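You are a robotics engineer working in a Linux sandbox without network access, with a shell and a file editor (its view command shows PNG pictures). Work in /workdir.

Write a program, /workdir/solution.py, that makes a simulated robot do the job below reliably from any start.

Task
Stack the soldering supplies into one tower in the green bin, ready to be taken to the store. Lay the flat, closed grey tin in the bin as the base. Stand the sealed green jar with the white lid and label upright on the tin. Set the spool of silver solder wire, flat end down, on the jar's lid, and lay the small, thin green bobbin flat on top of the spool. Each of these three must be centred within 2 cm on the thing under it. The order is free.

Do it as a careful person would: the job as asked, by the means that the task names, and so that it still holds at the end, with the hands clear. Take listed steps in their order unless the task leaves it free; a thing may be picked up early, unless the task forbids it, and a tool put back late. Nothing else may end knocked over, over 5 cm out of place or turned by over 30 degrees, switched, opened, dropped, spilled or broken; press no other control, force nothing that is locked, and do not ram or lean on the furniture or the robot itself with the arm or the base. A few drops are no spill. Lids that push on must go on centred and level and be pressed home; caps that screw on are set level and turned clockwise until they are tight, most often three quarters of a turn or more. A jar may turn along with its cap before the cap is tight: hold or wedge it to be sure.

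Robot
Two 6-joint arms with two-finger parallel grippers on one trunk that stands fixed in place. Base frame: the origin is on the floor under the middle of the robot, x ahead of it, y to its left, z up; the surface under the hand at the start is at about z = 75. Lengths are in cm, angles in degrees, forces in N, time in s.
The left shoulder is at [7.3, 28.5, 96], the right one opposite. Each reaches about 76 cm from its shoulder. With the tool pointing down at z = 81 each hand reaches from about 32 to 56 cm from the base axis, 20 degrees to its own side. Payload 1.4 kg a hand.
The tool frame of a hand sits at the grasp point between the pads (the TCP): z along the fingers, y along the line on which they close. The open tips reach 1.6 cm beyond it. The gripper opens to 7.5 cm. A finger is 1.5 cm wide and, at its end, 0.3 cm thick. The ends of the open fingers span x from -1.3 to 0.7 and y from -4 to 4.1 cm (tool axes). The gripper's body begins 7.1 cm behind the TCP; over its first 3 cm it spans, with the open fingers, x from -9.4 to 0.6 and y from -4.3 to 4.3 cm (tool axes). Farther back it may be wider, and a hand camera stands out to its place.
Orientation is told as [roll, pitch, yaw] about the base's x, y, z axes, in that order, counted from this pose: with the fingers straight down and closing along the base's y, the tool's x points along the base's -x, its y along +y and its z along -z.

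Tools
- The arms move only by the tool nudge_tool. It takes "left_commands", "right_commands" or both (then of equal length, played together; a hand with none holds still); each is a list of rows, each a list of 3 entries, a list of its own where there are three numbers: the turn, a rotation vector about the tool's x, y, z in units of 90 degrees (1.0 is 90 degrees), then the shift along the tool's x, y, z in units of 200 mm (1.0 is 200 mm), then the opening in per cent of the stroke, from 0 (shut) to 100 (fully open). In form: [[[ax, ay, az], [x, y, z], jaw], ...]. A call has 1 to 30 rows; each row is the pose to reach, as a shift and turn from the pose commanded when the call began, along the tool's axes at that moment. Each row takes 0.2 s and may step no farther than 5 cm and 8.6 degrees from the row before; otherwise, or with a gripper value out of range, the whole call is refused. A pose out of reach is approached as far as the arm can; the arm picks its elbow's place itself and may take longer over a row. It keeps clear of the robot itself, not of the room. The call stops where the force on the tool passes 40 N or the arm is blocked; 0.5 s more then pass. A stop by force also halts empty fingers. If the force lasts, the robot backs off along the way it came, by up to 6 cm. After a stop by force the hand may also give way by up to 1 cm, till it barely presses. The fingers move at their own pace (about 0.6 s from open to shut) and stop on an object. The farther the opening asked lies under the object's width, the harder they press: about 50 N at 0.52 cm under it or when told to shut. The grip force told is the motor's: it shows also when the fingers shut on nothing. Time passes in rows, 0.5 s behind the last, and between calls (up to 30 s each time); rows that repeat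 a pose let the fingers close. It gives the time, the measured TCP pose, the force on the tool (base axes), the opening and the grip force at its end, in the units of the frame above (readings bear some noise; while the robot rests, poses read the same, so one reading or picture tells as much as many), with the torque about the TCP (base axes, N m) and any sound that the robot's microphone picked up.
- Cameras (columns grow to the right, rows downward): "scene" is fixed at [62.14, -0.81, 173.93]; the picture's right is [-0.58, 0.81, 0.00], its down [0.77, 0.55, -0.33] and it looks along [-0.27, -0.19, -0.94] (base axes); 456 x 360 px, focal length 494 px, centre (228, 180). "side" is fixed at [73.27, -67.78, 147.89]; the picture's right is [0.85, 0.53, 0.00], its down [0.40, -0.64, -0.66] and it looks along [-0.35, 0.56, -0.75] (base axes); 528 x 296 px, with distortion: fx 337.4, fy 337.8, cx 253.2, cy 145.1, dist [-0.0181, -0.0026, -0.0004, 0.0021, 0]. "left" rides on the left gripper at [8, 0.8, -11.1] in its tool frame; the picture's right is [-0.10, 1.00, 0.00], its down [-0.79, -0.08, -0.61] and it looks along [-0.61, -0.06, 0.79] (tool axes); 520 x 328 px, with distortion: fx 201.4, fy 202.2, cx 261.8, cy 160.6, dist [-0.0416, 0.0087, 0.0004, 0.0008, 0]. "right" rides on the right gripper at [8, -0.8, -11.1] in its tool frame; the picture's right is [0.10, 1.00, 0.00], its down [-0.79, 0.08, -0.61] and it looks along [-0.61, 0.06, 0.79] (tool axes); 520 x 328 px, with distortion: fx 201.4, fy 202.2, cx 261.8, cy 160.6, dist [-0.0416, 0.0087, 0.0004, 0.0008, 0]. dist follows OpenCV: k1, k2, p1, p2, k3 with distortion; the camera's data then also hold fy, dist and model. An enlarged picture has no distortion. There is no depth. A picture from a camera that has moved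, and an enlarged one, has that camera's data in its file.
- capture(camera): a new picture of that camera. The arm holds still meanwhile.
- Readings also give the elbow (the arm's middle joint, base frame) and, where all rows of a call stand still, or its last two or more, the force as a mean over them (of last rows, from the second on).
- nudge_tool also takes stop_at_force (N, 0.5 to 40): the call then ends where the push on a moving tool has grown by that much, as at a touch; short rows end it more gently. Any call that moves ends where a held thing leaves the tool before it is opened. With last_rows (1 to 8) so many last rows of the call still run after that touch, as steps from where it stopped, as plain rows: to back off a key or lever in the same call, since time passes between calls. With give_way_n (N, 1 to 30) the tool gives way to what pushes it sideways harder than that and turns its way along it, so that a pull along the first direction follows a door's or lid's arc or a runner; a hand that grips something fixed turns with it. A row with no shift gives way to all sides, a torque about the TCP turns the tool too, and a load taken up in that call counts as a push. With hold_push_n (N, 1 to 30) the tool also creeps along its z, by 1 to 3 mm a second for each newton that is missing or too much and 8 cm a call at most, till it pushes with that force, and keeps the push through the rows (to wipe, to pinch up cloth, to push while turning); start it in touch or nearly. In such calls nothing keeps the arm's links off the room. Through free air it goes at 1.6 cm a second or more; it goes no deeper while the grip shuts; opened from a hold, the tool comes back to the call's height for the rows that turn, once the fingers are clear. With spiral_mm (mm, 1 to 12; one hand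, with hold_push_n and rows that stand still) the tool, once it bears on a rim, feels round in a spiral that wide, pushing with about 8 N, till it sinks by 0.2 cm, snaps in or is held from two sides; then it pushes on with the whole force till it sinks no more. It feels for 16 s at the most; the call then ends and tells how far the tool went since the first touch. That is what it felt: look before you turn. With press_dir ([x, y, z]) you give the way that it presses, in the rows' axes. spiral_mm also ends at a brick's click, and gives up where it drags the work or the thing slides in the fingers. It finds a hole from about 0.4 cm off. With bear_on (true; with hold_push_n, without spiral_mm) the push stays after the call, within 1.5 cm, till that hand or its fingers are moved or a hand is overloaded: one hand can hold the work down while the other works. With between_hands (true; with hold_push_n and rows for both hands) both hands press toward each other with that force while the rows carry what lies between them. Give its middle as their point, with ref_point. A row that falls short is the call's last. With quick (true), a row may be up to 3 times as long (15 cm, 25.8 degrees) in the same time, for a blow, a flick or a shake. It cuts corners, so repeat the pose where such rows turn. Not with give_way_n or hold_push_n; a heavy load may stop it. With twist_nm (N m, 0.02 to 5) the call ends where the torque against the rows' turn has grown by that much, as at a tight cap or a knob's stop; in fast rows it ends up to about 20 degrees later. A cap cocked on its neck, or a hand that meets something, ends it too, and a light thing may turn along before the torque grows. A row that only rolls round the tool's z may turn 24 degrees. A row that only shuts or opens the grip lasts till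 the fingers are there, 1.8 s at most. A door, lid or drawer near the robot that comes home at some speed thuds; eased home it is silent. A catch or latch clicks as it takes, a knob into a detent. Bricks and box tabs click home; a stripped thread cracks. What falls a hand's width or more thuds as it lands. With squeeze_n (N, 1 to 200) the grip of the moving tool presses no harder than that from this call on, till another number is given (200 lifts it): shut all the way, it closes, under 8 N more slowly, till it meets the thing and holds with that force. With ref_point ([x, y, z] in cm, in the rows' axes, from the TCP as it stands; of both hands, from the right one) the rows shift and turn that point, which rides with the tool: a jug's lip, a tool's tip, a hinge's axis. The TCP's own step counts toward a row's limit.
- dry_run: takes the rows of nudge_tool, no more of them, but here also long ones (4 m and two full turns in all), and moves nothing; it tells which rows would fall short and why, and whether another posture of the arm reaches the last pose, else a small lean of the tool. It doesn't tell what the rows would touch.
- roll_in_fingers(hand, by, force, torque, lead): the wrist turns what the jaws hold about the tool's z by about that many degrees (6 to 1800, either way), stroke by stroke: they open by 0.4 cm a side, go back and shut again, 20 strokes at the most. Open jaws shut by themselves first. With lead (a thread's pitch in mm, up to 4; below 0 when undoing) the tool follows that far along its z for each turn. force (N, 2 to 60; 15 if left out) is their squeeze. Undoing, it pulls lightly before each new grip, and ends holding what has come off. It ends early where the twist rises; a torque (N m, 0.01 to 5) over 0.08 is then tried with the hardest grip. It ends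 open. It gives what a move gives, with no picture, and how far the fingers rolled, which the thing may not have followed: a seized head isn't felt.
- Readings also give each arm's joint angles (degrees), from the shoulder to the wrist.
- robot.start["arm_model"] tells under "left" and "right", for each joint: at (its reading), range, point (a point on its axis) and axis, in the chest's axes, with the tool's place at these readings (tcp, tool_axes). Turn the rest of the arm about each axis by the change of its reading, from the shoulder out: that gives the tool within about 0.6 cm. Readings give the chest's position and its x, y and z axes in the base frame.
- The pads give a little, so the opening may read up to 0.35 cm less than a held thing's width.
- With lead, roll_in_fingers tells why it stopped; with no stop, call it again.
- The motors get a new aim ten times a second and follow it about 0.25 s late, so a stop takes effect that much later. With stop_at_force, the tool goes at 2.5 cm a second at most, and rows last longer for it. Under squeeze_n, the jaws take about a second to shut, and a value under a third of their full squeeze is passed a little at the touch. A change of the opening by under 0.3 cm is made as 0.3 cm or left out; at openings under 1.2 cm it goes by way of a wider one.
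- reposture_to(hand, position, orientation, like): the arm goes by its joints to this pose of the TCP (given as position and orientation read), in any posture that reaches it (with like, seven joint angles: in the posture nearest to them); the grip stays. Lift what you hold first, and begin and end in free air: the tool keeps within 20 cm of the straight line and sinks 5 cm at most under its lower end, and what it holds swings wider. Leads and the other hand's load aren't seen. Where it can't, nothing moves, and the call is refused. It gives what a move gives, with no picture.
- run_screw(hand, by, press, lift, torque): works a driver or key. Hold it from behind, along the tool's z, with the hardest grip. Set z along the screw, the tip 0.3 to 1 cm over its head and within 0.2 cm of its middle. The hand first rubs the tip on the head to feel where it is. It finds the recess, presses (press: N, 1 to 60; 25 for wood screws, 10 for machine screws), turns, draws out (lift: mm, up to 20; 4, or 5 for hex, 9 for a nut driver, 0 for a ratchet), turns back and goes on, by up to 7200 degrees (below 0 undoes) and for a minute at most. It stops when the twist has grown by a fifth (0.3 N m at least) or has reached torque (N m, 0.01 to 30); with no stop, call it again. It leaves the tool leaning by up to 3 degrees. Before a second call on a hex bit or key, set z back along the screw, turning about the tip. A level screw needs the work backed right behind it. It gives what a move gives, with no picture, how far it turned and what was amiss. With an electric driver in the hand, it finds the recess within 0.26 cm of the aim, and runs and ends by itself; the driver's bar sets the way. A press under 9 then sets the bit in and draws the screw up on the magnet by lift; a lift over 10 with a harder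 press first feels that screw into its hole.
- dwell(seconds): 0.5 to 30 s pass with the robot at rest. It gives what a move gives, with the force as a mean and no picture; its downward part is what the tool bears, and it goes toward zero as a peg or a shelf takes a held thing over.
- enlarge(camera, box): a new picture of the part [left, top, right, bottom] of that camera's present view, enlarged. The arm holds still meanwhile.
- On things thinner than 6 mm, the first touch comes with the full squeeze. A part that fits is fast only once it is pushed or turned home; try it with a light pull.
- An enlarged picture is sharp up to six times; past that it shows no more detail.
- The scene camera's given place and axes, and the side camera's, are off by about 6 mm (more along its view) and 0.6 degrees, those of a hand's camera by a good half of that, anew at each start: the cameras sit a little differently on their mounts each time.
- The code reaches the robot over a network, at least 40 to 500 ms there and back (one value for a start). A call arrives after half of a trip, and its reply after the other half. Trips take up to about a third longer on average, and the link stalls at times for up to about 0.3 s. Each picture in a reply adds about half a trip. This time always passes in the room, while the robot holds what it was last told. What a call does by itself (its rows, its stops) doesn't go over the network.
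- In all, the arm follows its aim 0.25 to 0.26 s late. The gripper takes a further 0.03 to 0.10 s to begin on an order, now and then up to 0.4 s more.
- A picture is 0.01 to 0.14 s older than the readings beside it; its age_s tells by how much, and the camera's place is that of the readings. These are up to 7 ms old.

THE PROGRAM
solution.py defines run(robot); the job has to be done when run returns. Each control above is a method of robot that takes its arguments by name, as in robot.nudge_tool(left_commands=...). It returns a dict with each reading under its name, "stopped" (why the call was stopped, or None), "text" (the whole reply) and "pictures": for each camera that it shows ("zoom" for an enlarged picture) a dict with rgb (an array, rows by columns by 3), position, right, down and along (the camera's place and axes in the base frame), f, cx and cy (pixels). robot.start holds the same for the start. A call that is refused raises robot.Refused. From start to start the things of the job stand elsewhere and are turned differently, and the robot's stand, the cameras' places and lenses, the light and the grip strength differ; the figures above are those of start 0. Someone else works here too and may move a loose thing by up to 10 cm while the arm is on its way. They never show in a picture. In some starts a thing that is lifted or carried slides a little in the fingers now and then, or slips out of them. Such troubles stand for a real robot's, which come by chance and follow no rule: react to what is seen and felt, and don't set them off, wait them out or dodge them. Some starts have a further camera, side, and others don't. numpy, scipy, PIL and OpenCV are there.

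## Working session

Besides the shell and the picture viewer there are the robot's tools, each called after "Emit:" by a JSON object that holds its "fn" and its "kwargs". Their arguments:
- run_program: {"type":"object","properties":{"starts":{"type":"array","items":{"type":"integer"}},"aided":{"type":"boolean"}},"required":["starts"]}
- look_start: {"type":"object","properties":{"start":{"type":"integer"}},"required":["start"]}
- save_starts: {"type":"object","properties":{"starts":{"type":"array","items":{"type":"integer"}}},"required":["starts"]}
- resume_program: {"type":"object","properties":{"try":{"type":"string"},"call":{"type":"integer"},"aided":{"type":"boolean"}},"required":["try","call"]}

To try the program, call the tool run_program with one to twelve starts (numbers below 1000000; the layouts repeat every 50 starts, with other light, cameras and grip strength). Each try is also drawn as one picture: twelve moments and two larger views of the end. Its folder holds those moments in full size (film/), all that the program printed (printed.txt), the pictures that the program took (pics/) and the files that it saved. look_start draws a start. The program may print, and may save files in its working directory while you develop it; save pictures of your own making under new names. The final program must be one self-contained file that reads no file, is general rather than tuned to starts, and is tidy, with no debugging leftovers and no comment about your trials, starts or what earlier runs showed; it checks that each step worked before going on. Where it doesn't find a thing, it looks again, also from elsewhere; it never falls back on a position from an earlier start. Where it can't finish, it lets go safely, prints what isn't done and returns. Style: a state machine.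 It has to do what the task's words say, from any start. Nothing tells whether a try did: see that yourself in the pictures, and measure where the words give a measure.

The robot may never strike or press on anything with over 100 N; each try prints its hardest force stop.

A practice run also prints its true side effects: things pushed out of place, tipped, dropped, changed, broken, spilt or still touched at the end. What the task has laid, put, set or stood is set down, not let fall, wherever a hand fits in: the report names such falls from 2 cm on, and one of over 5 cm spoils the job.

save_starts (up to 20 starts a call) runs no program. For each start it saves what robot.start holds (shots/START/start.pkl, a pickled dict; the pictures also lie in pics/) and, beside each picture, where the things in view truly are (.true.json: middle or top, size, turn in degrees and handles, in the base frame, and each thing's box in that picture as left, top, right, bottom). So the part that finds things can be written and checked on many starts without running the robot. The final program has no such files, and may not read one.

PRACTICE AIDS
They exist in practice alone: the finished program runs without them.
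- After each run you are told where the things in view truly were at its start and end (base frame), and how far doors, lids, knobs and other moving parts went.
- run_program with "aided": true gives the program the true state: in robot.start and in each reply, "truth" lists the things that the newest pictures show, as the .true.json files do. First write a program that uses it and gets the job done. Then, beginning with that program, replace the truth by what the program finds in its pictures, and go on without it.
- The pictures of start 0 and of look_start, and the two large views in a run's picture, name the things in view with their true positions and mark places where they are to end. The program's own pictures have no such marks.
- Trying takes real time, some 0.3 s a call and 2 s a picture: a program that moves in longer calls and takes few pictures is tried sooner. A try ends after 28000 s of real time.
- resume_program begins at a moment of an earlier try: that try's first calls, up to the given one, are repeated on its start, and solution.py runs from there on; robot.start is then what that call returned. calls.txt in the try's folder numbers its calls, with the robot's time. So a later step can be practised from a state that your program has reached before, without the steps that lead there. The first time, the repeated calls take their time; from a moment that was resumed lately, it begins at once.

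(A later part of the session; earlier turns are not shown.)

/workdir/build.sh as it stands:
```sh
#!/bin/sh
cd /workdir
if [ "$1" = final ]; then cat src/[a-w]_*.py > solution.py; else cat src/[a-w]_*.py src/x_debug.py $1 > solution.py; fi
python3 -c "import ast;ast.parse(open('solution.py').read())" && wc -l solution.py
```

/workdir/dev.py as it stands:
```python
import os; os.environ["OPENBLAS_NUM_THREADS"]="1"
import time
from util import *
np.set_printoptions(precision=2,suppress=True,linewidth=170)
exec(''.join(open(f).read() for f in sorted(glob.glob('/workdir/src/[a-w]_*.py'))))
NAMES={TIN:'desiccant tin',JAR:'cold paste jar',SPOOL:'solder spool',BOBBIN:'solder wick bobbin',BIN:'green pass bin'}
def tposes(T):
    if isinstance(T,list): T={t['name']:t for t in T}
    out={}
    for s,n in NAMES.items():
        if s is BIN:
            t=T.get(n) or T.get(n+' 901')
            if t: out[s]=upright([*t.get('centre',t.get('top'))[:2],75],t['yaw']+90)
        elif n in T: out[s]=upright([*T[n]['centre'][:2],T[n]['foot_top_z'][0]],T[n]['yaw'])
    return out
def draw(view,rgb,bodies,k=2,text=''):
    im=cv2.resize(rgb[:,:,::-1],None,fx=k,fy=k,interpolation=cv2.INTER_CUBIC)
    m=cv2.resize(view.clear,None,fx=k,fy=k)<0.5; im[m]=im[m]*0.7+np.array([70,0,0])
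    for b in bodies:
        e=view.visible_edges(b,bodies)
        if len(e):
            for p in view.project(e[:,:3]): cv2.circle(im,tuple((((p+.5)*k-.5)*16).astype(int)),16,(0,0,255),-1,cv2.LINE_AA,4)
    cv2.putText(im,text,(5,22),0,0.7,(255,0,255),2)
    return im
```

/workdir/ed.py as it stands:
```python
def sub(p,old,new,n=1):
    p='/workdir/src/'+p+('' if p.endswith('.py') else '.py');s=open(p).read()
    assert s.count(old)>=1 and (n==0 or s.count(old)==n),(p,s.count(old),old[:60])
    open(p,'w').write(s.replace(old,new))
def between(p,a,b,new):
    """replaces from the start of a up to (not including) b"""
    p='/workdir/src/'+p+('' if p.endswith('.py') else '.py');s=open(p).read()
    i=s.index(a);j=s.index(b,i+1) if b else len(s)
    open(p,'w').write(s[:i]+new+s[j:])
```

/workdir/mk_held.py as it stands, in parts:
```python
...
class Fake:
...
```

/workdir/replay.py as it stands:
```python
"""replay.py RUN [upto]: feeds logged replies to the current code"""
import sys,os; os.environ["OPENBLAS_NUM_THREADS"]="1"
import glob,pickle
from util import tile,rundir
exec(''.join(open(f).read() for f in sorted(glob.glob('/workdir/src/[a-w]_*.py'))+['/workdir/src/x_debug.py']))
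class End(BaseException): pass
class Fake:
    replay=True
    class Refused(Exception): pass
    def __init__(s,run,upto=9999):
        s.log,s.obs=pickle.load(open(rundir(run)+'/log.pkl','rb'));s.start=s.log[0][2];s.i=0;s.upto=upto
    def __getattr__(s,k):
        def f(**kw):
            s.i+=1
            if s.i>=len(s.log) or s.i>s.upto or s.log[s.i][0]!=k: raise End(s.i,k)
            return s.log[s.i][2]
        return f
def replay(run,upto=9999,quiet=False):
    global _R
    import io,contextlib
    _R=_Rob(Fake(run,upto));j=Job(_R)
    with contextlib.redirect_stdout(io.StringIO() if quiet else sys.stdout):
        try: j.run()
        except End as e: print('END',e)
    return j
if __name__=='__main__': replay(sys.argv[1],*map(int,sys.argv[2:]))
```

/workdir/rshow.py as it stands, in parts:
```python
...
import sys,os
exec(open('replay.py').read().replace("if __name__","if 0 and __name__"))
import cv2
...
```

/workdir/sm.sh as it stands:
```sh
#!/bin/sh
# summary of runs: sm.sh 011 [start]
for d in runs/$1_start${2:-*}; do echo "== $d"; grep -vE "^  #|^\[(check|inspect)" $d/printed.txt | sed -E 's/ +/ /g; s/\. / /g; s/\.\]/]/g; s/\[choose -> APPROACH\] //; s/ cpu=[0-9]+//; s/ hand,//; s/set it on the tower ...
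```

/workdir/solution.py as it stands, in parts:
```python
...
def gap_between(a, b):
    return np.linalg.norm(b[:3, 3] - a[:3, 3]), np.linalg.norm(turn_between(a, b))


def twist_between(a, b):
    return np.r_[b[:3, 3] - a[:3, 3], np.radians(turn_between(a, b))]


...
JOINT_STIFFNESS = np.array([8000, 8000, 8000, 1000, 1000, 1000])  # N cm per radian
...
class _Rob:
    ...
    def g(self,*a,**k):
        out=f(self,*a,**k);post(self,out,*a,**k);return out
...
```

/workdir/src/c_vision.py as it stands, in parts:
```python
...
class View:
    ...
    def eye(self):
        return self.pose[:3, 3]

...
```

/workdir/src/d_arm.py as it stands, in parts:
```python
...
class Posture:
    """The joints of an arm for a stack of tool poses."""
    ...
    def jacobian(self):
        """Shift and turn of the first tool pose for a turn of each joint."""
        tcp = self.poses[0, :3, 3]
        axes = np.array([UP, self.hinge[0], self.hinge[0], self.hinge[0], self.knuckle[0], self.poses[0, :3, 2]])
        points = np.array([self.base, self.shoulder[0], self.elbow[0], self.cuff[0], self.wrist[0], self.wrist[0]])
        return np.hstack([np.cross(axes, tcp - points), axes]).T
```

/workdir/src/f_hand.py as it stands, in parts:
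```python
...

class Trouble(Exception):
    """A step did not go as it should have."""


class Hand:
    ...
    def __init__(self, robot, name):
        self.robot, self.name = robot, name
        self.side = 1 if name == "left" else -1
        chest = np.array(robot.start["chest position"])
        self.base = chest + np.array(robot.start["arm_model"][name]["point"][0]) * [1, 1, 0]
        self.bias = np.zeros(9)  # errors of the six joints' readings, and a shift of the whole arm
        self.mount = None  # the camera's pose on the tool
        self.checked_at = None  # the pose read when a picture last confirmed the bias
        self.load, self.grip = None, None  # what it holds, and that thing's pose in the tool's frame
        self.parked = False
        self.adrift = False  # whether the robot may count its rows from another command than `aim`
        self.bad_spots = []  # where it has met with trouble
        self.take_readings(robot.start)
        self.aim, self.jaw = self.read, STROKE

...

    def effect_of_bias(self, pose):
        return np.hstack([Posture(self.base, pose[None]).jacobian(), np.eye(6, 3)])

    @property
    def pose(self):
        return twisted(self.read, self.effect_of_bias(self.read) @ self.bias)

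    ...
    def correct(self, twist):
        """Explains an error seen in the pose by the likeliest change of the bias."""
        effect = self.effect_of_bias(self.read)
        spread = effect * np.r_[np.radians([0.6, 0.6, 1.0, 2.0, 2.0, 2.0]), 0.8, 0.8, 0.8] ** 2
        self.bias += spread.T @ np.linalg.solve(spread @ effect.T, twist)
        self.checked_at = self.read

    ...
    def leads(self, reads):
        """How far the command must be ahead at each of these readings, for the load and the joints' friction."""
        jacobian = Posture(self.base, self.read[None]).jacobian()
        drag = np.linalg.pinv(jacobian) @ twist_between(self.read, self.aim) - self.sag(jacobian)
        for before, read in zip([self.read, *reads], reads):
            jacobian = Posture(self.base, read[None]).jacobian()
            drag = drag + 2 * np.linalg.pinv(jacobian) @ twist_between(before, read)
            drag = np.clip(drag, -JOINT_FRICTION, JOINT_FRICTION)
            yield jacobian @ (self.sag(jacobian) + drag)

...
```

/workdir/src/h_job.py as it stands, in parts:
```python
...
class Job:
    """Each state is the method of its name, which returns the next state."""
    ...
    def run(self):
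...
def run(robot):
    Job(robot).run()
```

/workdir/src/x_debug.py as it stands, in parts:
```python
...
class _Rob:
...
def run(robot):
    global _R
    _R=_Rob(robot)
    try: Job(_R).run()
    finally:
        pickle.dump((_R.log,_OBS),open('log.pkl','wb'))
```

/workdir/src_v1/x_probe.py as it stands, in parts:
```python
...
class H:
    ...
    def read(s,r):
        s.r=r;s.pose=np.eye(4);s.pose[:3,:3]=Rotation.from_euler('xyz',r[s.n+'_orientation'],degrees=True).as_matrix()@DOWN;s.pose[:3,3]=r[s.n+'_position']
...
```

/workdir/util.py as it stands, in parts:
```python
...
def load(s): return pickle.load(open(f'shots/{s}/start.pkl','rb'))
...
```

```bash
cd /workdir && python3 - <<'E'
from ed import *
sub('f_hand','self.base = chest + np.array','self.stand = chest + np.array')
sub('f_hand','''    def effect_of_bias(self, pose):
        return np.hstack([Posture(self.base, pose[None]).jacobian(), np.eye(6, 3)])
''','''    def jacobian(self, read):
        return Posture(self.stand, read[None]).jacobian()

    def effect_of_bias(self, read):
        return np.hstack([self.jacobian(read), np.eye(6, 3)])

    @property
    def base(self):
        return self.stand + self.bias[6:]
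''')
sub('f_hand','Posture(self.base, self.read[None]).jacobian()','self.jacobian(self.read)',2)
sub('f_hand','Posture(self.base, read[None]).jacobian()','self.jacobian(read)')
sub('x_debug','''    _R=_Rob(robot)
    try: Job(_R).run()
    finally:
''','''    _R=_Rob(robot)
    try:
        with open('debug.txt','w',buffering=1) as f,contextlib.redirect_stdout(f): Job(_R).run()
    finally:
        print(''.join(l for l in open('debug.txt') if l[:3].isupper() and l[0]!='[' or l.startswith(('Not','The'))),end='')
''')
E
for d in runs/01[0-3]_*; do cp $d/printed.txt $d/debug.txt; done; sed -i 's/printed.txt/debug.txt/' sm.sh; ./build.sh; python3 - <<'E'
import sys;sys.argv=['x']
exec(open('/workdir/replay.py').read().replace("if __name__","if 0 and __name__"))
for r,n in (('13/31',135),('13/5',150),('13/19',150),('13/46',100)):
    j=replay(r,n,True)
    for h in j.hands: print(r,_R.n,h.name,np.degrees(h.bias[:6]).round(1),h.bias[6:].round(1))
E
```

```text
2035 solution.py
13/31 56 left [-0.3 -0.8 -0.6 -3.5 -0.7  2.1] [-2.5  1.3 -0.3]
13/31 56 right [ 0.2  0.4  0.6  3.9 -1.2  0.1] [1.  0.9 0.3]
13/5 62 left [-0.3  0.2  0.2  1.8  1.2  0.7] [ 0.4 -0.9  0.3]
13/5 62 right [-0.  -0.3 -0.2 -0.7 -0.6 -2.5] [-0.9 -0.7  0.3]
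13/19 18 left [ 1.   0.3  0.3  4.2 -1.4 -4.5] [1.9 1.3 0.9]
13/19 18 right [ 0.1  0.2  0.2  1.6  1.1 -0.2] [0.7 0.4 0.2]
13/46 14 left [-0.4 -0.2 -0.1 -0.6  2.2  3.9] [-0.6  0.4 -0. ]
13/46 14 right [ 0.   0.1 -0.   0.5  0.   3. ] [0.3 0.8 0. ]
```

```bash
cd /workdir && cat > mk_bias.py <<'E'
"""collects (read, corrected pose, load) at each hand look, using each run's own solution.py"""
from mk_held import *
def one(d):
    G={'__name__':'__main__'};exec(open(d+'/solution.py').read(),G);F=Fake(d);G['_R']=G['_Rob'](F);j=G['Job'](G['_R']);out={'left':[],'right':[]};ex=G['Hand'].correct
    def e(h,tw):
        ex(h,tw);out[h.name].append((F.i,h.read.copy(),h.pose.copy(),h.load.weight if h.load else 0))
    G['Hand'].correct=e
    with contextlib.redirect_stdout(io.StringIO()):
        try: j.run()
        except End: pass
    return [(d[5:],h.name,getattr(h,'stand',h.base),out[h.name]) for h in j.hands]
if __name__=='__main__':
    import multiprocessing as mp
    H=pickle.load(open('bias.pkl','rb')) if os.path.exists('bias.pkl') else []
    for o in mp.Pool(2).map(one,[d for r in sys.argv[1:] for d in sorted(glob.glob('runs/%03d_start*'%int(r)))]): H+=o
    pickle.dump(H,open('bias.pkl','wb'));print([(h[0],h[1],len(h[3])) for h in H])
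E
python3 mk_bias.py 10 11 12 13
cat > t_bias.py <<'E'
from dev import *
H=pickle.load(open('bias.pkl','rb'))
def ev(sig,q,mem=True,tool=0,wl=0):
    E=[]
    P0=np.diag(np.r_[np.radians(sig[:6]),sig[6:],np.radians([tool]*3),wl,wl]**2+1e-12)
    for d,n,base,obs in H:
        b=np.zeros(14);P=P0.copy()
        for k,(i,read,pose,w) in enumerate(obs):
            J=Posture(base,read[None]).jacobian();g=J[2]*w/JOINT_STIFFNESS
            A=np.hstack([J,np.eye(6,3),np.vstack([np.zeros((3,3)),read[:3,:3]]),(J[:,:3]@g[:3])[:,None],(J[:,3:]@g[3:])[:,None]]);r=twist_between(read,pose)-A@b
            if k>1 and gap_between(obs[k-1][1],read)[0]>8: E.append((np.linalg.norm(r[:3]),np.degrees(np.linalg.norm(r[3:]))))
            P=P+q*P0 if mem else P0
            K=P@A.T@np.linalg.inv(A@P@A.T);b+=K@r;P=P-K@A@P
    E=np.array(E);return len(E),np.percentile(E,[50,90,99],axis=0).T.round(2).tolist()
s=[.6,.6,1,2,2,2,.8,.8,.8]
print('now',ev(s,0,False))
for q in (.3,.1,.03,.01,.003): print(q,ev(s,q))
for s2 in ([1,1,1,2,2,2,.8,.8,.8],[1.5,1.5,2,2,2,2,.8,.8,.8],[2,2,2,2,2,2,.5,.5,.5],[2,2,3,3,3,3,1,1,.5]): print(s2,ev(s2,.01),ev(s2,0,False))
print('tool',ev(s,.01,tool=2),ev([.3]*6+[.8]*3,.01,tool=2),ev([.3]*6+[.8]*3,.01,False,tool=2))
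print('load',ev([1.5,1.5,2,2,2,2,.8,.8,.8],.01,wl=.2))
E
python3 t_bias.py
```

```text
multiprocessing.pool.RemoteTraceback: 
"""
Traceback (most recent call last):
  File "/workdir/mk_bias.py", line 9, in one
    try: j.run()
         ~~~~~^^
  File "<string>", line 1483, in run
  File "<string>", line 1802, in g
  File "<string>", line 1688, in carry
  File "<string>", line 1548, in look
  File "/workdir/mk_bias.py", line 6, in e
    ex(h,tw);out[h.name].append((F.i,h.read.copy(),h.pose.copy(),h.load.weight if h.load else 0))
                                                                 ^^^^^^^^^^^^^
AttributeError: 'Tin' object has no attribute 'weight'. Did you mean: 'height'?
"""

The above exception was the direct cause of the following exception:

Traceback (most recent call last):
  File "/workdir/mk_bias.py", line 15, in <module>
    for o in mp.Pool(2).map(one,[d for r in sys.argv[1:] for d in sorted(glob.glob('runs/%03d_start*'%int(r)))]): H+=o
             ~~~~~~~~~~~~~~^^^^^^^^^^^^^^^^^^^^^^^^^^^^^^^^^^^^^^^^^^^^^^^^^^^^^^^^^^^^^^^^^^^^^^^^^^^^^^^^^^^^^
AttributeError: 'Tin' object has no attribute 'weight'
Traceback (most recent call last):
  File "/workdir/t_bias.py", line 2, in <module>
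    H=pickle.load(open('bias.pkl','rb'))
                  ~~~~^^^^^^^^^^^^^^^^^
FileNotFoundError: [Errno 2] No such file or directory: 'bias.pkl'
```

```bash
cd /workdir && sed -i "s/h.load.weight if h.load else 0/{'jar':5.4,'spool':2.7}.get(h.load.name,.3) if h.load else 0/; s/;print(\[(h\[0\].*$/;print(len(H))/" mk_bias.py && python3 mk_bias.py 10 11 12 13 && python3 t_bias.py
```

```text
Traceback (most recent call last):
  File "/workdir/mk_bias.py", line 15, in <module>
    for o in mp.Pool(2).map(one,[d for r in sys.argv[1:] for d in sorted(glob.glob('runs/%03d_start*'%int(r)))]): H+=o
             ~~~~~~~~~~~~~~^^^^^^^^^^^^^^^^^^^^^^^^^^^^^^^^^^^^^^^^^^^^^^^^^^^^^^^^^^^^^^^^^^^^^^^^^^^^^^^^^^^^^
multiprocessing.pool.MaybeEncodingError: Error sending result: '<multiprocessing.pool.ExceptionWithTraceback object at 0x7f085857fa10>'. Reason: 'PicklingError("Can't pickle <class '__main__.Trouble'>: attribute lookup Trouble on __main__ failed")'
```

```bash
cd /workdir && python3 mk_bias.py 11 12 13 2>&1 | tail -3 && python3 t_bias.py
```

```text
22
now (167, [[0.31, 0.72, 1.4], [0.55, 1.49, 2.38]])
0.3 (167, [[0.31, 0.68, 1.03], [0.54, 1.53, 2.38]])
0.1 (167, [[0.3, 0.72, 0.97], [0.51, 1.54, 2.39]])
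0.03 (167, [[0.31, 0.69, 1.13], [0.51, 1.53, 2.39]])
0.01 (167, [[0.31, 0.72, 1.31], [0.51, 1.51, 2.39]])
0.003 (167, [[0.33, 0.72, 1.37], [0.51, 1.51, 2.43]])
[1, 1, 1, 2, 2, 2, 0.8, 0.8, 0.8] (167, [[0.33, 0.69, 1.39], [0.52, 1.51, 2.39]]) (167, [[0.33, 0.71, 1.55], [0.54, 1.51, 2.35]])
[1.5, 1.5, 2, 2, 2, 2, 0.8, 0.8, 0.8] (167, [[0.34, 0.72, 1.42], [0.53, 1.5, 2.36]]) (167, [[0.34, 0.74, 1.71], [0.52, 1.51, 2.32]])
[2, 2, 2, 2, 2, 2, 0.5, 0.5, 0.5] (167, [[0.33, 0.72, 1.44], [0.53, 1.51, 2.34]]) (167, [[0.38, 0.83, 2.05], [0.51, 1.55, 2.3]])
[2, 2, 3, 3, 3, 3, 1, 1, 0.5] (167, [[0.33, 0.73, 1.44], [0.53, 1.5, 2.36]]) (167, [[0.34, 0.76, 1.49], [0.51, 1.52, 2.32]])
tool (167, [[0.3, 0.58, 1.29], [0.56, 1.47, 2.54]]) (167, [[0.3, 0.61, 1.34], [0.6, 1.58, 2.72]]) (167, [[0.42, 0.93, 1.69], [0.8, 2.41, 6.31]])
load (167, [[0.33, 0.75, 1.41], [0.53, 1.5, 2.56]])
```

```bash
cd /workdir && python3 - <<'E'
from ed import *
sub('f_hand','''        spread = effect * np.r_[np.radians([0.6, 0.6, 1.0, 2.0, 2.0, 2.0]), 0.8, 0.8, 0.8] ** 2
        self.bias += spread.T @ np.linalg.solve(spread @ effect.T, twist)
''','''        gain = self.bias_spread @ effect.T @ np.linalg.inv(effect @ self.bias_spread @ effect.T)
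        self.bias += gain @ twist
        self.bias_spread = (np.eye(9) - gain @ effect) @ self.bias_spread + 0.1 * BIAS_SPREAD
''')
sub('f_hand','''        self.mount = None  #''','''        self.bias_spread = BIAS_SPREAD
        self.mount = None  #''')
sub('f_hand','''

class Trouble''','''BIAS_SPREAD = np.diag(np.r_[np.radians([0.6, 0.6, 1.0, 2.0, 2.0, 2.0]), 0.8, 0.8, 0.8] ** 2)


class Trouble''')
E
./build.sh; sed -n 5,16p src/f_hand.py; python3 replay.py 13/31 30 | tail -5 | cut -c1-200
```

```text
2038 solution.py
# ---------------------------------------------------------------------------

TOOL_AT_ZERO = np.diag([-1.0, 1.0, -1.0])
MOST_ROWS, MOST_TURN = 30, 6.5
SQUEEZE = 40.0
JOINT_STIFFNESS = np.array([8000, 8000, 8000, 1000, 1000, 1000])  # N cm per radian
JOINT_FRICTION = np.radians([0.2, 0.75, 0.55, 0.4, 0.35, 0.3])  # how far each joint trails for it
BIAS_SPREAD = np.diag(np.r_[np.radians([0.6, 0.6, 1.0, 2.0, 2.0, 2.0]), 0.8, 0.8, 0.8] ** 2)


class Trouble(Exception):
    """A step did not go as it should have."""
  #27 look [ 0.6 -0.1 -0. ] [1.2 0.  1. ] bin m0.93 s0.5 e-0.7,+0.7 | tin m0.95 s1.0 e-0.6,+0.5 | tra m0.93 s0.4
  #28 jaws 0.0 -> 0.00 F0.0 z86.70
  #29 r to(2) [ 77.2 -17.4  79.8 102.4  -0.  -60. ] err [-0.1 -0.1  0.1] 15.9 lead [-0.  -0.4 -0.7] [-0.2  0.6 -0.7]
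  #30 r to(1) [ 77.2 -17.4  78.5 102.4  -0.  -60. ] err [ 0.1 -0.4  0. ] 15.7 lead [-0.1  0.1 -0.8] [  1.5   0.6 -16.3]
END (31, 'capture')
```

Emit:
{"fn": "run_program", "kwargs": {"starts": [56,57,58,59,60,61,62,63,64,65], "aided": true}}

```text
start 56: the program ran to its end; ended at 236 s after 143 calls; force stops 0; side effects: none; picture: runs/014_start56/film.png
truly, at the start (base frame, cm): desiccant tin middle [54.5, 2.0, 75.7], turned 42.0 degrees; green pass bin 901 top [55.0, 17.3, 75.4], turned -86.0 degrees; cold paste jar middle [37.0, 15.3, 78.0], turned -30.0 degrees; solder spool middle [43.2, 33.2, 77.0], turned 87.0 degrees; solder wick bobbin middle [36.4, 4.4, 75.4], turned 149.0 degrees; lid middle [37.0, 15.3, 80.6], turned -30.0 degrees; green pass bin middle [55.0, 17.3, 78.0], turned -86.0 degrees; small transformer middle [50.3, 48.9, 77.7], turned -88.0 degrees; pin headers box middle [50.0, -70.0, 78.0], turned -60.0 degrees; black antistatic tray middle [50.0, 52.3, 76.2], turned -83.0 degrees; small transformer middle [49.8, 55.8, 77.7], turned -79.0 degrees
truly, at the end (base frame, cm): desiccant tin middle [53.4, 17.3, 76.1], turned -55.0 degrees; green pass bin 901 top [55.0, 17.3, 75.4], turned -86.0 degrees; cold paste jar middle [53.3, 17.5, 79.8], turned -56.0 degrees; solder spool middle [53.2, 17.4, 85.1], turned 22.0 degrees; solder wick bobbin middle [53.2, 17.6, 87.6], turned 175.0 degrees; small transformer middle [50.3, 48.9, 77.7], turned -88.0 degrees; small transformer middle [49.8, 55.8, 77.7], turned -79.0 degrees; black antistatic tray middle [50.0, 52.3, 76.2], turned -83.0 degrees; pin headers box middle [50.0, -70.0, 78.0], turned -60.0 degrees; lid middle [53.3, 17.5, 82.4], turned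 -56.0 degrees
GRASP: the left arm stopped in row 7 (left hand): the held thing left the tool; the commanded pose is now the measured one
The tower stands in the bin.

start 57: the program ran to its end; ended at 200 s after 122 calls; force stops 0; side effects: none; picture: runs/014_start57/film.png
truly, at the start (base frame, cm): desiccant tin middle [52.1, -16.1, 75.7], turned 91.0 degrees; green pass bin 901 top [55.3, 5.0, 75.4], turned -86.0 degrees; cold paste jar middle [37.3, 3.0, 78.0], turned -30.0 degrees; solder spool middle [36.7, 16.6, 77.0], turned 132.0 degrees; solder wick bobbin middle [41.0, -13.1, 75.4], turned -162.0 degrees; lid middle [37.3, 3.0, 80.6], turned -30.0 degrees; green pass bin middle [55.3, 5.0, 78.0], turned -86.0 degrees; small transformer middle [50.6, 36.6, 77.7], turned -88.0 degrees; black antistatic tray middle [50.3, 40.0, 76.2], turned -83.0 degrees; pin headers box middle [55.0, -70.0, 78.0], turned -60.0 degrees; small transformer middle [50.1, 43.5, 77.7], turned -79.0 degrees
truly, at the end (base frame, cm): desiccant tin middle [53.8, 5.0, 76.1], turned 48.0 degrees; green pass bin 901 top [55.3, 5.0, 75.4], turned -86.0 degrees; cold paste jar middle [53.7, 4.8, 79.8], turned -40.0 degrees; solder spool middle [54.3, 4.9, 85.1], turned 111.0 degrees; solder wick bobbin middle [54.4, 4.9, 87.6], turned -138.0 degrees; small transformer middle [50.1, 43.5, 77.7], turned -79.0 degrees; black antistatic tray middle [50.3, 40.0, 76.2], turned -83.0 degrees; small transformer middle [50.6, 36.6, 77.7], turned -88.0 degrees; pin headers box middle [55.0, -70.0, 78.0], turned -60.0 degrees
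CARRY: the right arm stopped in row 8 (right hand): the held thing left the tool; the commanded pose is now the measured one
The tower stands in the bin.

start 58: the program ran to its end; ended at 193 s after 125 calls; force stops 0; side effects: none; picture: runs/014_start58/film.png
truly, at the start (base frame, cm): desiccant tin middle [57.0, -10.2, 75.7], turned 42.0 degrees; green pass bin 901 top [50.0, 12.3, 75.4], turned -86.0 degrees; cold paste jar middle [32.0, 10.3, 78.0], turned -30.0 degrees; solder spool middle [26.6, 29.0, 77.0], turned -57.0 degrees; solder wick bobbin middle [34.1, -6.7, 75.4], turned -68.0 degrees; lid middle [32.0, 10.3, 80.6], turned -30.0 degrees; green pass bin middle [50.0, 12.3, 78.0], turned -86.0 degrees; small transformer middle [45.3, 43.9, 77.7], turned -88.0 degrees; black antistatic tray middle [45.0, 47.3, 76.2], turned -83.0 degrees; small transformer middle [44.8, 50.8, 77.7], turned -79.0 degrees; pin headers box middle [45.0, -70.0, 78.0], turned -60.0 degrees
truly, at the end (base frame, cm): desiccant tin middle [50.1, 12.2, 76.1], turned -56.0 degrees; green pass bin 901 top [49.9, 12.2, 75.4], turned -86.0 degrees; cold paste jar middle [50.1, 12.6, 79.8], turned -15.0 degrees; solder spool middle [49.8, 11.6, 85.1], turned -15.0 degrees; solder wick bobbin middle [49.7, 11.7, 87.6], turned -36.0 degrees; small transformer middle [44.8, 50.8, 77.7], turned -79.0 degrees; small transformer middle [45.3, 43.9, 77.7], turned -88.0 degrees; black antistatic tray middle [45.0, 47.3, 76.2], turned -83.0 degrees; pin headers box middle [45.0, -70.0, 78.0], turned -60.0 degrees
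The tower stands in the bin.

start 59: the program ran to its end; ended at 246 s after 144 calls; force stops 0; side effects: none; picture: runs/014_start59/film.png
truly, at the start (base frame, cm): desiccant tin middle [50.1, -15.6, 75.7], turned -3.0 degrees; green pass bin 901 top [58.5, 10.0, 75.4], turned -86.0 degrees; cold paste jar middle [40.5, 8.0, 78.0], turned -30.0 degrees; solder spool middle [36.0, 19.0, 77.0], turned -18.0 degrees; solder wick bobbin middle [33.5, -10.5, 75.4], turned 49.0 degrees; lid middle [40.5, 8.0, 80.6], turned -30.0 degrees; green pass bin middle [58.5, 10.0, 78.0], turned -86.0 degrees; pin headers box middle [50.0, -65.0, 78.0], turned -60.0 degrees; small transformer middle [53.8, 41.6, 77.7], turned -88.0 degrees; black antistatic tray middle [53.5, 45.0, 76.2], turned -83.0 degrees
truly, at the end (base frame, cm): desiccant tin middle [56.8, 10.3, 76.1], turned 3.0 degrees; green pass bin 901 top [58.5, 10.0, 75.4], turned -86.0 degrees; cold paste jar middle [56.5, 10.4, 79.8], turned 24.0 degrees; solder spool middle [56.6, 10.3, 85.1], turned -19.0 degrees; solder wick bobbin middle [56.6, 10.4, 87.6], turned 83.0 degrees; small transformer middle [53.3, 48.5, 77.7], turned -79.0 degrees; pin headers box middle [50.0, -65.0, 78.0], turned -60.0 degrees; small transformer middle [53.8, 41.6, 77.7], turned -88.0 degrees; black antistatic tray middle [53.5, 45.0, 76.2], turned -83.0 degrees
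CARRY: the left arm stopped in row 5 (left hand): the held thing left the tool; the commanded pose is now the measured one
The tower stands in the bin.

start 60: the program ran to its end; ended at 246 s after 157 calls; force stops 0; side effects: none; picture: runs/014_start60/film.png
truly, at the start (base frame, cm): desiccant tin middle [51.1, -25.4, 75.7], turned -41.0 degrees; green pass bin 901 top [55.0, 0.8, 75.4], turned -86.0 degrees; cold paste jar middle [37.0, -1.2, 78.0], turned -30.0 degrees; solder spool middle [36.3, 10.0, 77.0], turned -69.0 degrees; solder wick bobbin middle [35.8, -19.7, 75.4], turned 107.0 degrees; lid middle [37.0, -1.2, 80.6], turned -30.0 degrees; green pass bin middle [55.0, 0.8, 78.0], turned -86.0 degrees; small transformer middle [50.3, 32.4, 77.7], turned -88.0 degrees; black antistatic tray middle [50.0, 35.8, 76.2], turned -83.0 degrees
truly, at the end (base frame, cm): desiccant tin middle [53.8, 1.0, 76.1], turned 64.0 degrees; green pass bin 901 top [55.0, 0.8, 75.4], turned -86.0 degrees; cold paste jar middle [53.5, 0.7, 79.8], turned -40.0 degrees; solder spool middle [53.3, 1.2, 85.1], turned -79.0 degrees; solder wick bobbin middle [53.6, 1.3, 87.6], turned 121.0 degrees; small transformer middle [49.8, 39.3, 77.7], turned -79.0 degrees; black antistatic tray middle [50.0, 35.8, 76.2], turned -83.0 degrees; small transformer middle [50.3, 32.4, 77.7], turned -88.0 degrees; pin headers box middle [50.0, -70.0, 78.0], turned -60.0 degrees
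GRASP: the right arm stopped in row 9 (right hand): the held thing left the tool; the commanded pose is now the measured one
GRASP: the left arm stopped in row 7 (left hand): the held thing left the tool; the commanded pose is now the measured one
CARRY: the left arm stopped in row 9 (left hand): the held thing left the tool; the commanded pose is now the measured one
The tower stands in the bin.

start 61: the program ran to its end; ended at 539 s after 294 calls; force stops 0; side effects: none; picture: runs/014_start61/film.png
truly, at the start (base frame, cm): desiccant tin middle [45.3, -3.0, 75.7], turned 31.0 degrees; green pass bin 901 top [50.0, 22.2, 75.4], turned -86.0 degrees; cold paste jar middle [32.0, 20.2, 78.0], turned -30.0 degrees; solder spool middle [33.1, 35.2, 77.0], turned -90.0 degrees; solder wick bobbin middle [23.7, -3.9, 75.4], turned -162.0 degrees; lid middle [32.0, 20.2, 80.6], turned -30.0 degrees; green pass bin middle [50.0, 22.2, 78.0], turned -86.0 degrees; small transformer middle [45.3, 53.8, 77.7], turned -88.0 degrees; pin headers box middle [45.0, -70.0, 78.0], turned -60.0 degrees; black antistatic tray middle [45.0, 57.2, 76.2], turned -83.0 degrees; small transformer middle [44.8, 60.7, 77.7], turned -79.0 degrees
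truly, at the end (base frame, cm): desiccant tin middle [48.5, 22.0, 76.1], turned -56.0 degrees; green pass bin 901 top [50.0, 22.1, 75.4], turned -86.0 degrees; cold paste jar middle [48.3, 22.2, 79.8], turned -18.0 degrees; solder spool middle [48.2, 22.1, 85.1], turned -128.0 degrees; solder wick bobbin middle [48.3, 22.2, 87.6], turned 164.0 degrees; small transformer middle [45.3, 53.8, 77.7], turned -88.0 degrees; small transformer middle [44.8, 60.7, 77.7], turned -79.0 degrees; black antistatic tray middle [45.0, 57.2, 76.2], turned -83.0 degrees; pin headers box middle [45.0, -70.0, 78.0], turned -60.0 degrees; lid middle [48.3, 22.2, 82.4], turned -18.0 degrees; green pass bin middle [50.0, 22.1, 78.0], turned -86.0 degrees
GRASP: the tin is not under the hand
GRASP: something holds the left hand up
GRASP: the jaws shut to 0.0 cm, which is not the bobbin's width
GRASP: the jaws shut to 0.0 cm, which is not the bobbin's width
GRASP: the jaws shut to 0.0 cm, which is not the bobbin's width
GRASP: the jaws shut to 0.0 cm, which is not the bobbin's width
GRASP: the jaws shut to 0.0 cm, which is not the bobbin's width
GRASP: the jaws shut to 0.0 cm, which is not the bobbin's width
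GRASP: the jaws shut to 0.0 cm, which is not the bobbin's width
GRASP: the jaws shut to 0.0 cm, which is not the bobbin's width
GRASP: something holds the left hand up
The tower stands in the bin.

start 62: the program ran to its end; ended at 200 s after 103 calls; force stops 0; side effects: none; picture: runs/014_start62/film.png
truly, at the start (base frame, cm): desiccant tin middle [35.9, 13.1, 75.7], turned -54.0 degrees; green pass bin 901 top [50.0, 29.6, 75.4], turned -86.0 degrees; cold paste jar middle [32.0, 27.6, 78.0], turned -30.0 degrees; solder spool middle [23.8, 36.9, 77.0], turned 157.0 degrees; solder wick bobbin middle [32.8, 2.6, 75.4], turned -85.0 degrees; lid middle [32.0, 27.6, 80.6], turned -30.0 degrees; green pass bin middle [50.0, 29.6, 78.0], turned -86.0 degrees; small transformer middle [45.3, 61.2, 77.7], turned -88.0 degrees; black antistatic tray middle [45.0, 64.6, 76.2], turned -83.0 degrees; small transformer middle [44.8, 68.1, 77.7], turned -79.0 degrees
truly, at the end (base frame, cm): desiccant tin middle [48.5, 29.0, 76.1], turned 4.0 degrees; green pass bin 901 top [50.2, 29.0, 75.4], turned -86.0 degrees; cold paste jar middle [48.3, 29.1, 79.8], turned -26.0 degrees; solder spool middle [48.3, 28.2, 85.1], turned 75.0 degrees; solder wick bobbin middle [48.3, 28.2, 87.6], turned -41.0 degrees; small transformer middle [45.3, 61.2, 77.7], turned -88.0 degrees; pin headers box middle [45.0, -65.0, 78.0], turned -60.0 degrees; black antistatic tray middle [45.0, 64.6, 76.2], turned -83.0 degrees; small transformer middle [44.8, 68.1, 77.7], turned -79.0 degrees; lid middle [48.3, 29.1, 82.4], turned -26.0 degrees; green pass bin middle [50.2, 29.0, 78.0], turned -86.0 degrees
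The tower stands in the bin.

start 63: the program ran to its end; ended at 383 s after 239 calls; force stops 0; side effects: none; picture: runs/014_start63/film.png
truly, at the start (base frame, cm): desiccant tin middle [61.2, -21.3, 75.7], turned 32.0 degrees; green pass bin 901 top [70.5, 0.0, 75.4], turned -86.0 degrees; cold paste jar middle [52.5, -2.0, 78.0], turned -30.0 degrees; solder spool middle [50.6, 7.2, 77.0], turned -112.0 degrees; solder wick bobbin middle [44.8, -12.8, 75.4], turned -52.0 degrees; lid middle [52.5, -2.0, 80.6], turned -30.0 degrees
truly, at the end (base frame, cm): desiccant tin middle [67.8, 0.1, 76.1], turned 3.0 degrees; green pass bin 901 top [67.9, -0.1, 75.4], turned -87.0 degrees; cold paste jar middle [67.3, 0.4, 79.8], turned -39.0 degrees; solder spool middle [67.4, 0.9, 85.1], turned -61.0 degrees; solder wick bobbin middle [67.2, 1.3, 87.6], turned -66.0 degrees; pin headers box middle [55.0, -75.0, 78.0], turned -60.0 degrees; small transformer middle [65.3, 38.5, 77.7], turned -79.0 degrees
GRASP: the right arm stopped in row 10 (right hand): the held thing left the tool; the commanded pose is now the measured one
GRASP: the right arm stopped in row 7 (right hand): the held thing left the tool; the commanded pose is now the measured one
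GRASP: the left arm stopped in row 7 (left hand): the held thing left the tool; the commanded pose is now the measured one
The tower stands in the bin.

start 64: the program ran to its end; ended at 226 s after 127 calls; force stops 0; side effects: none; picture: runs/014_start64/film.png
truly, at the start (base frame, cm): desiccant tin middle [59.9, -8.9, 75.7], turned 126.0 degrees; green pass bin 901 top [55.0, 17.4, 75.4], turned -86.0 degrees; cold paste jar middle [37.0, 15.4, 78.0], turned -30.0 degrees; solder spool middle [47.2, 32.5, 77.0], turned 24.0 degrees; solder wick bobbin middle [45.2, -5.2, 75.4], turned -13.0 degrees; lid middle [37.0, 15.4, 80.6], turned -30.0 degrees; green pass bin middle [55.0, 17.4, 78.0], turned -86.0 degrees; small transformer middle [50.3, 49.0, 77.7], turned -88.0 degrees; black antistatic tray middle [50.0, 52.4, 76.2], turned -83.0 degrees; small transformer middle [49.8, 55.9, 77.7], turned -79.0 degrees; pin headers box middle [50.0, -70.0, 78.0], turned -60.0 degrees
truly, at the end (base frame, cm): desiccant tin middle [53.4, 17.5, 76.1], turned 134.0 degrees; green pass bin 901 top [55.0, 17.4, 75.4], turned -86.0 degrees; cold paste jar middle [53.2, 17.6, 79.8], turned -19.0 degrees; solder spool middle [52.9, 17.5, 85.1], turned 6.0 degrees; solder wick bobbin middle [53.0, 17.6, 87.6], turned 15.0 degrees; small transformer middle [50.3, 49.0, 77.7], turned -88.0 degrees; small transformer middle [49.8, 55.9, 77.7], turned -79.0 degrees; black antistatic tray middle [50.0, 52.4, 76.2], turned -83.0 degrees; pin headers box middle [50.0, -70.0, 78.0], turned -60.0 degrees; lid middle [53.2, 17.6, 82.4], turned -19.0 degrees
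The tower stands in the bin.

start 65: the program ran to its end; ended at 190 s after 102 calls; force stops 0; side effects: none; picture: runs/014_start65/film.png
truly, at the start (base frame, cm): desiccant tin middle [45.4, -33.9, 75.7], turned -61.0 degrees; green pass bin 901 top [55.0, -9.6, 75.4], turned -86.0 degrees; cold paste jar middle [37.0, -11.6, 78.0], turned -30.0 degrees; solder spool middle [34.1, 6.6, 77.0], turned 151.0 degrees; solder wick bobbin middle [28.3, -19.4, 75.4], turned 69.0 degrees; lid middle [37.0, -11.6, 80.6], turned -30.0 degrees; green pass bin middle [55.0, -9.6, 78.0], turned -86.0 degrees; small transformer middle [50.3, 22.0, 77.7], turned -88.0 degrees; black antistatic tray middle [50.0, 25.4, 76.2], turned -83.0 degrees; pin headers box middle [50.0, -70.0, 78.0], turned -60.0 degrees; small transformer middle [49.8, 28.9, 77.7], turned -79.0 degrees
truly, at the end (base frame, cm): desiccant tin middle [53.4, -9.8, 76.1], turned 64.0 degrees; green pass bin 901 top [55.0, -9.6, 75.4], turned -86.0 degrees; cold paste jar middle [53.2, -10.1, 79.8], turned -38.0 degrees; solder spool middle [52.9, -10.6, 85.1], turned 123.0 degrees; solder wick bobbin middle [53.2, -10.8, 87.6], turned 53.0 degrees; pin headers box middle [50.0, -70.0, 78.0], turned -60.0 degrees; small transformer middle [49.8, 28.9, 77.7], turned -79.0 degrees; black antistatic tray middle [50.0, 25.4, 76.2], turned -83.0 degrees; small transformer middle [50.3, 22.0, 77.7], turned -88.0 degrees
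The tower stands in the bin.
```

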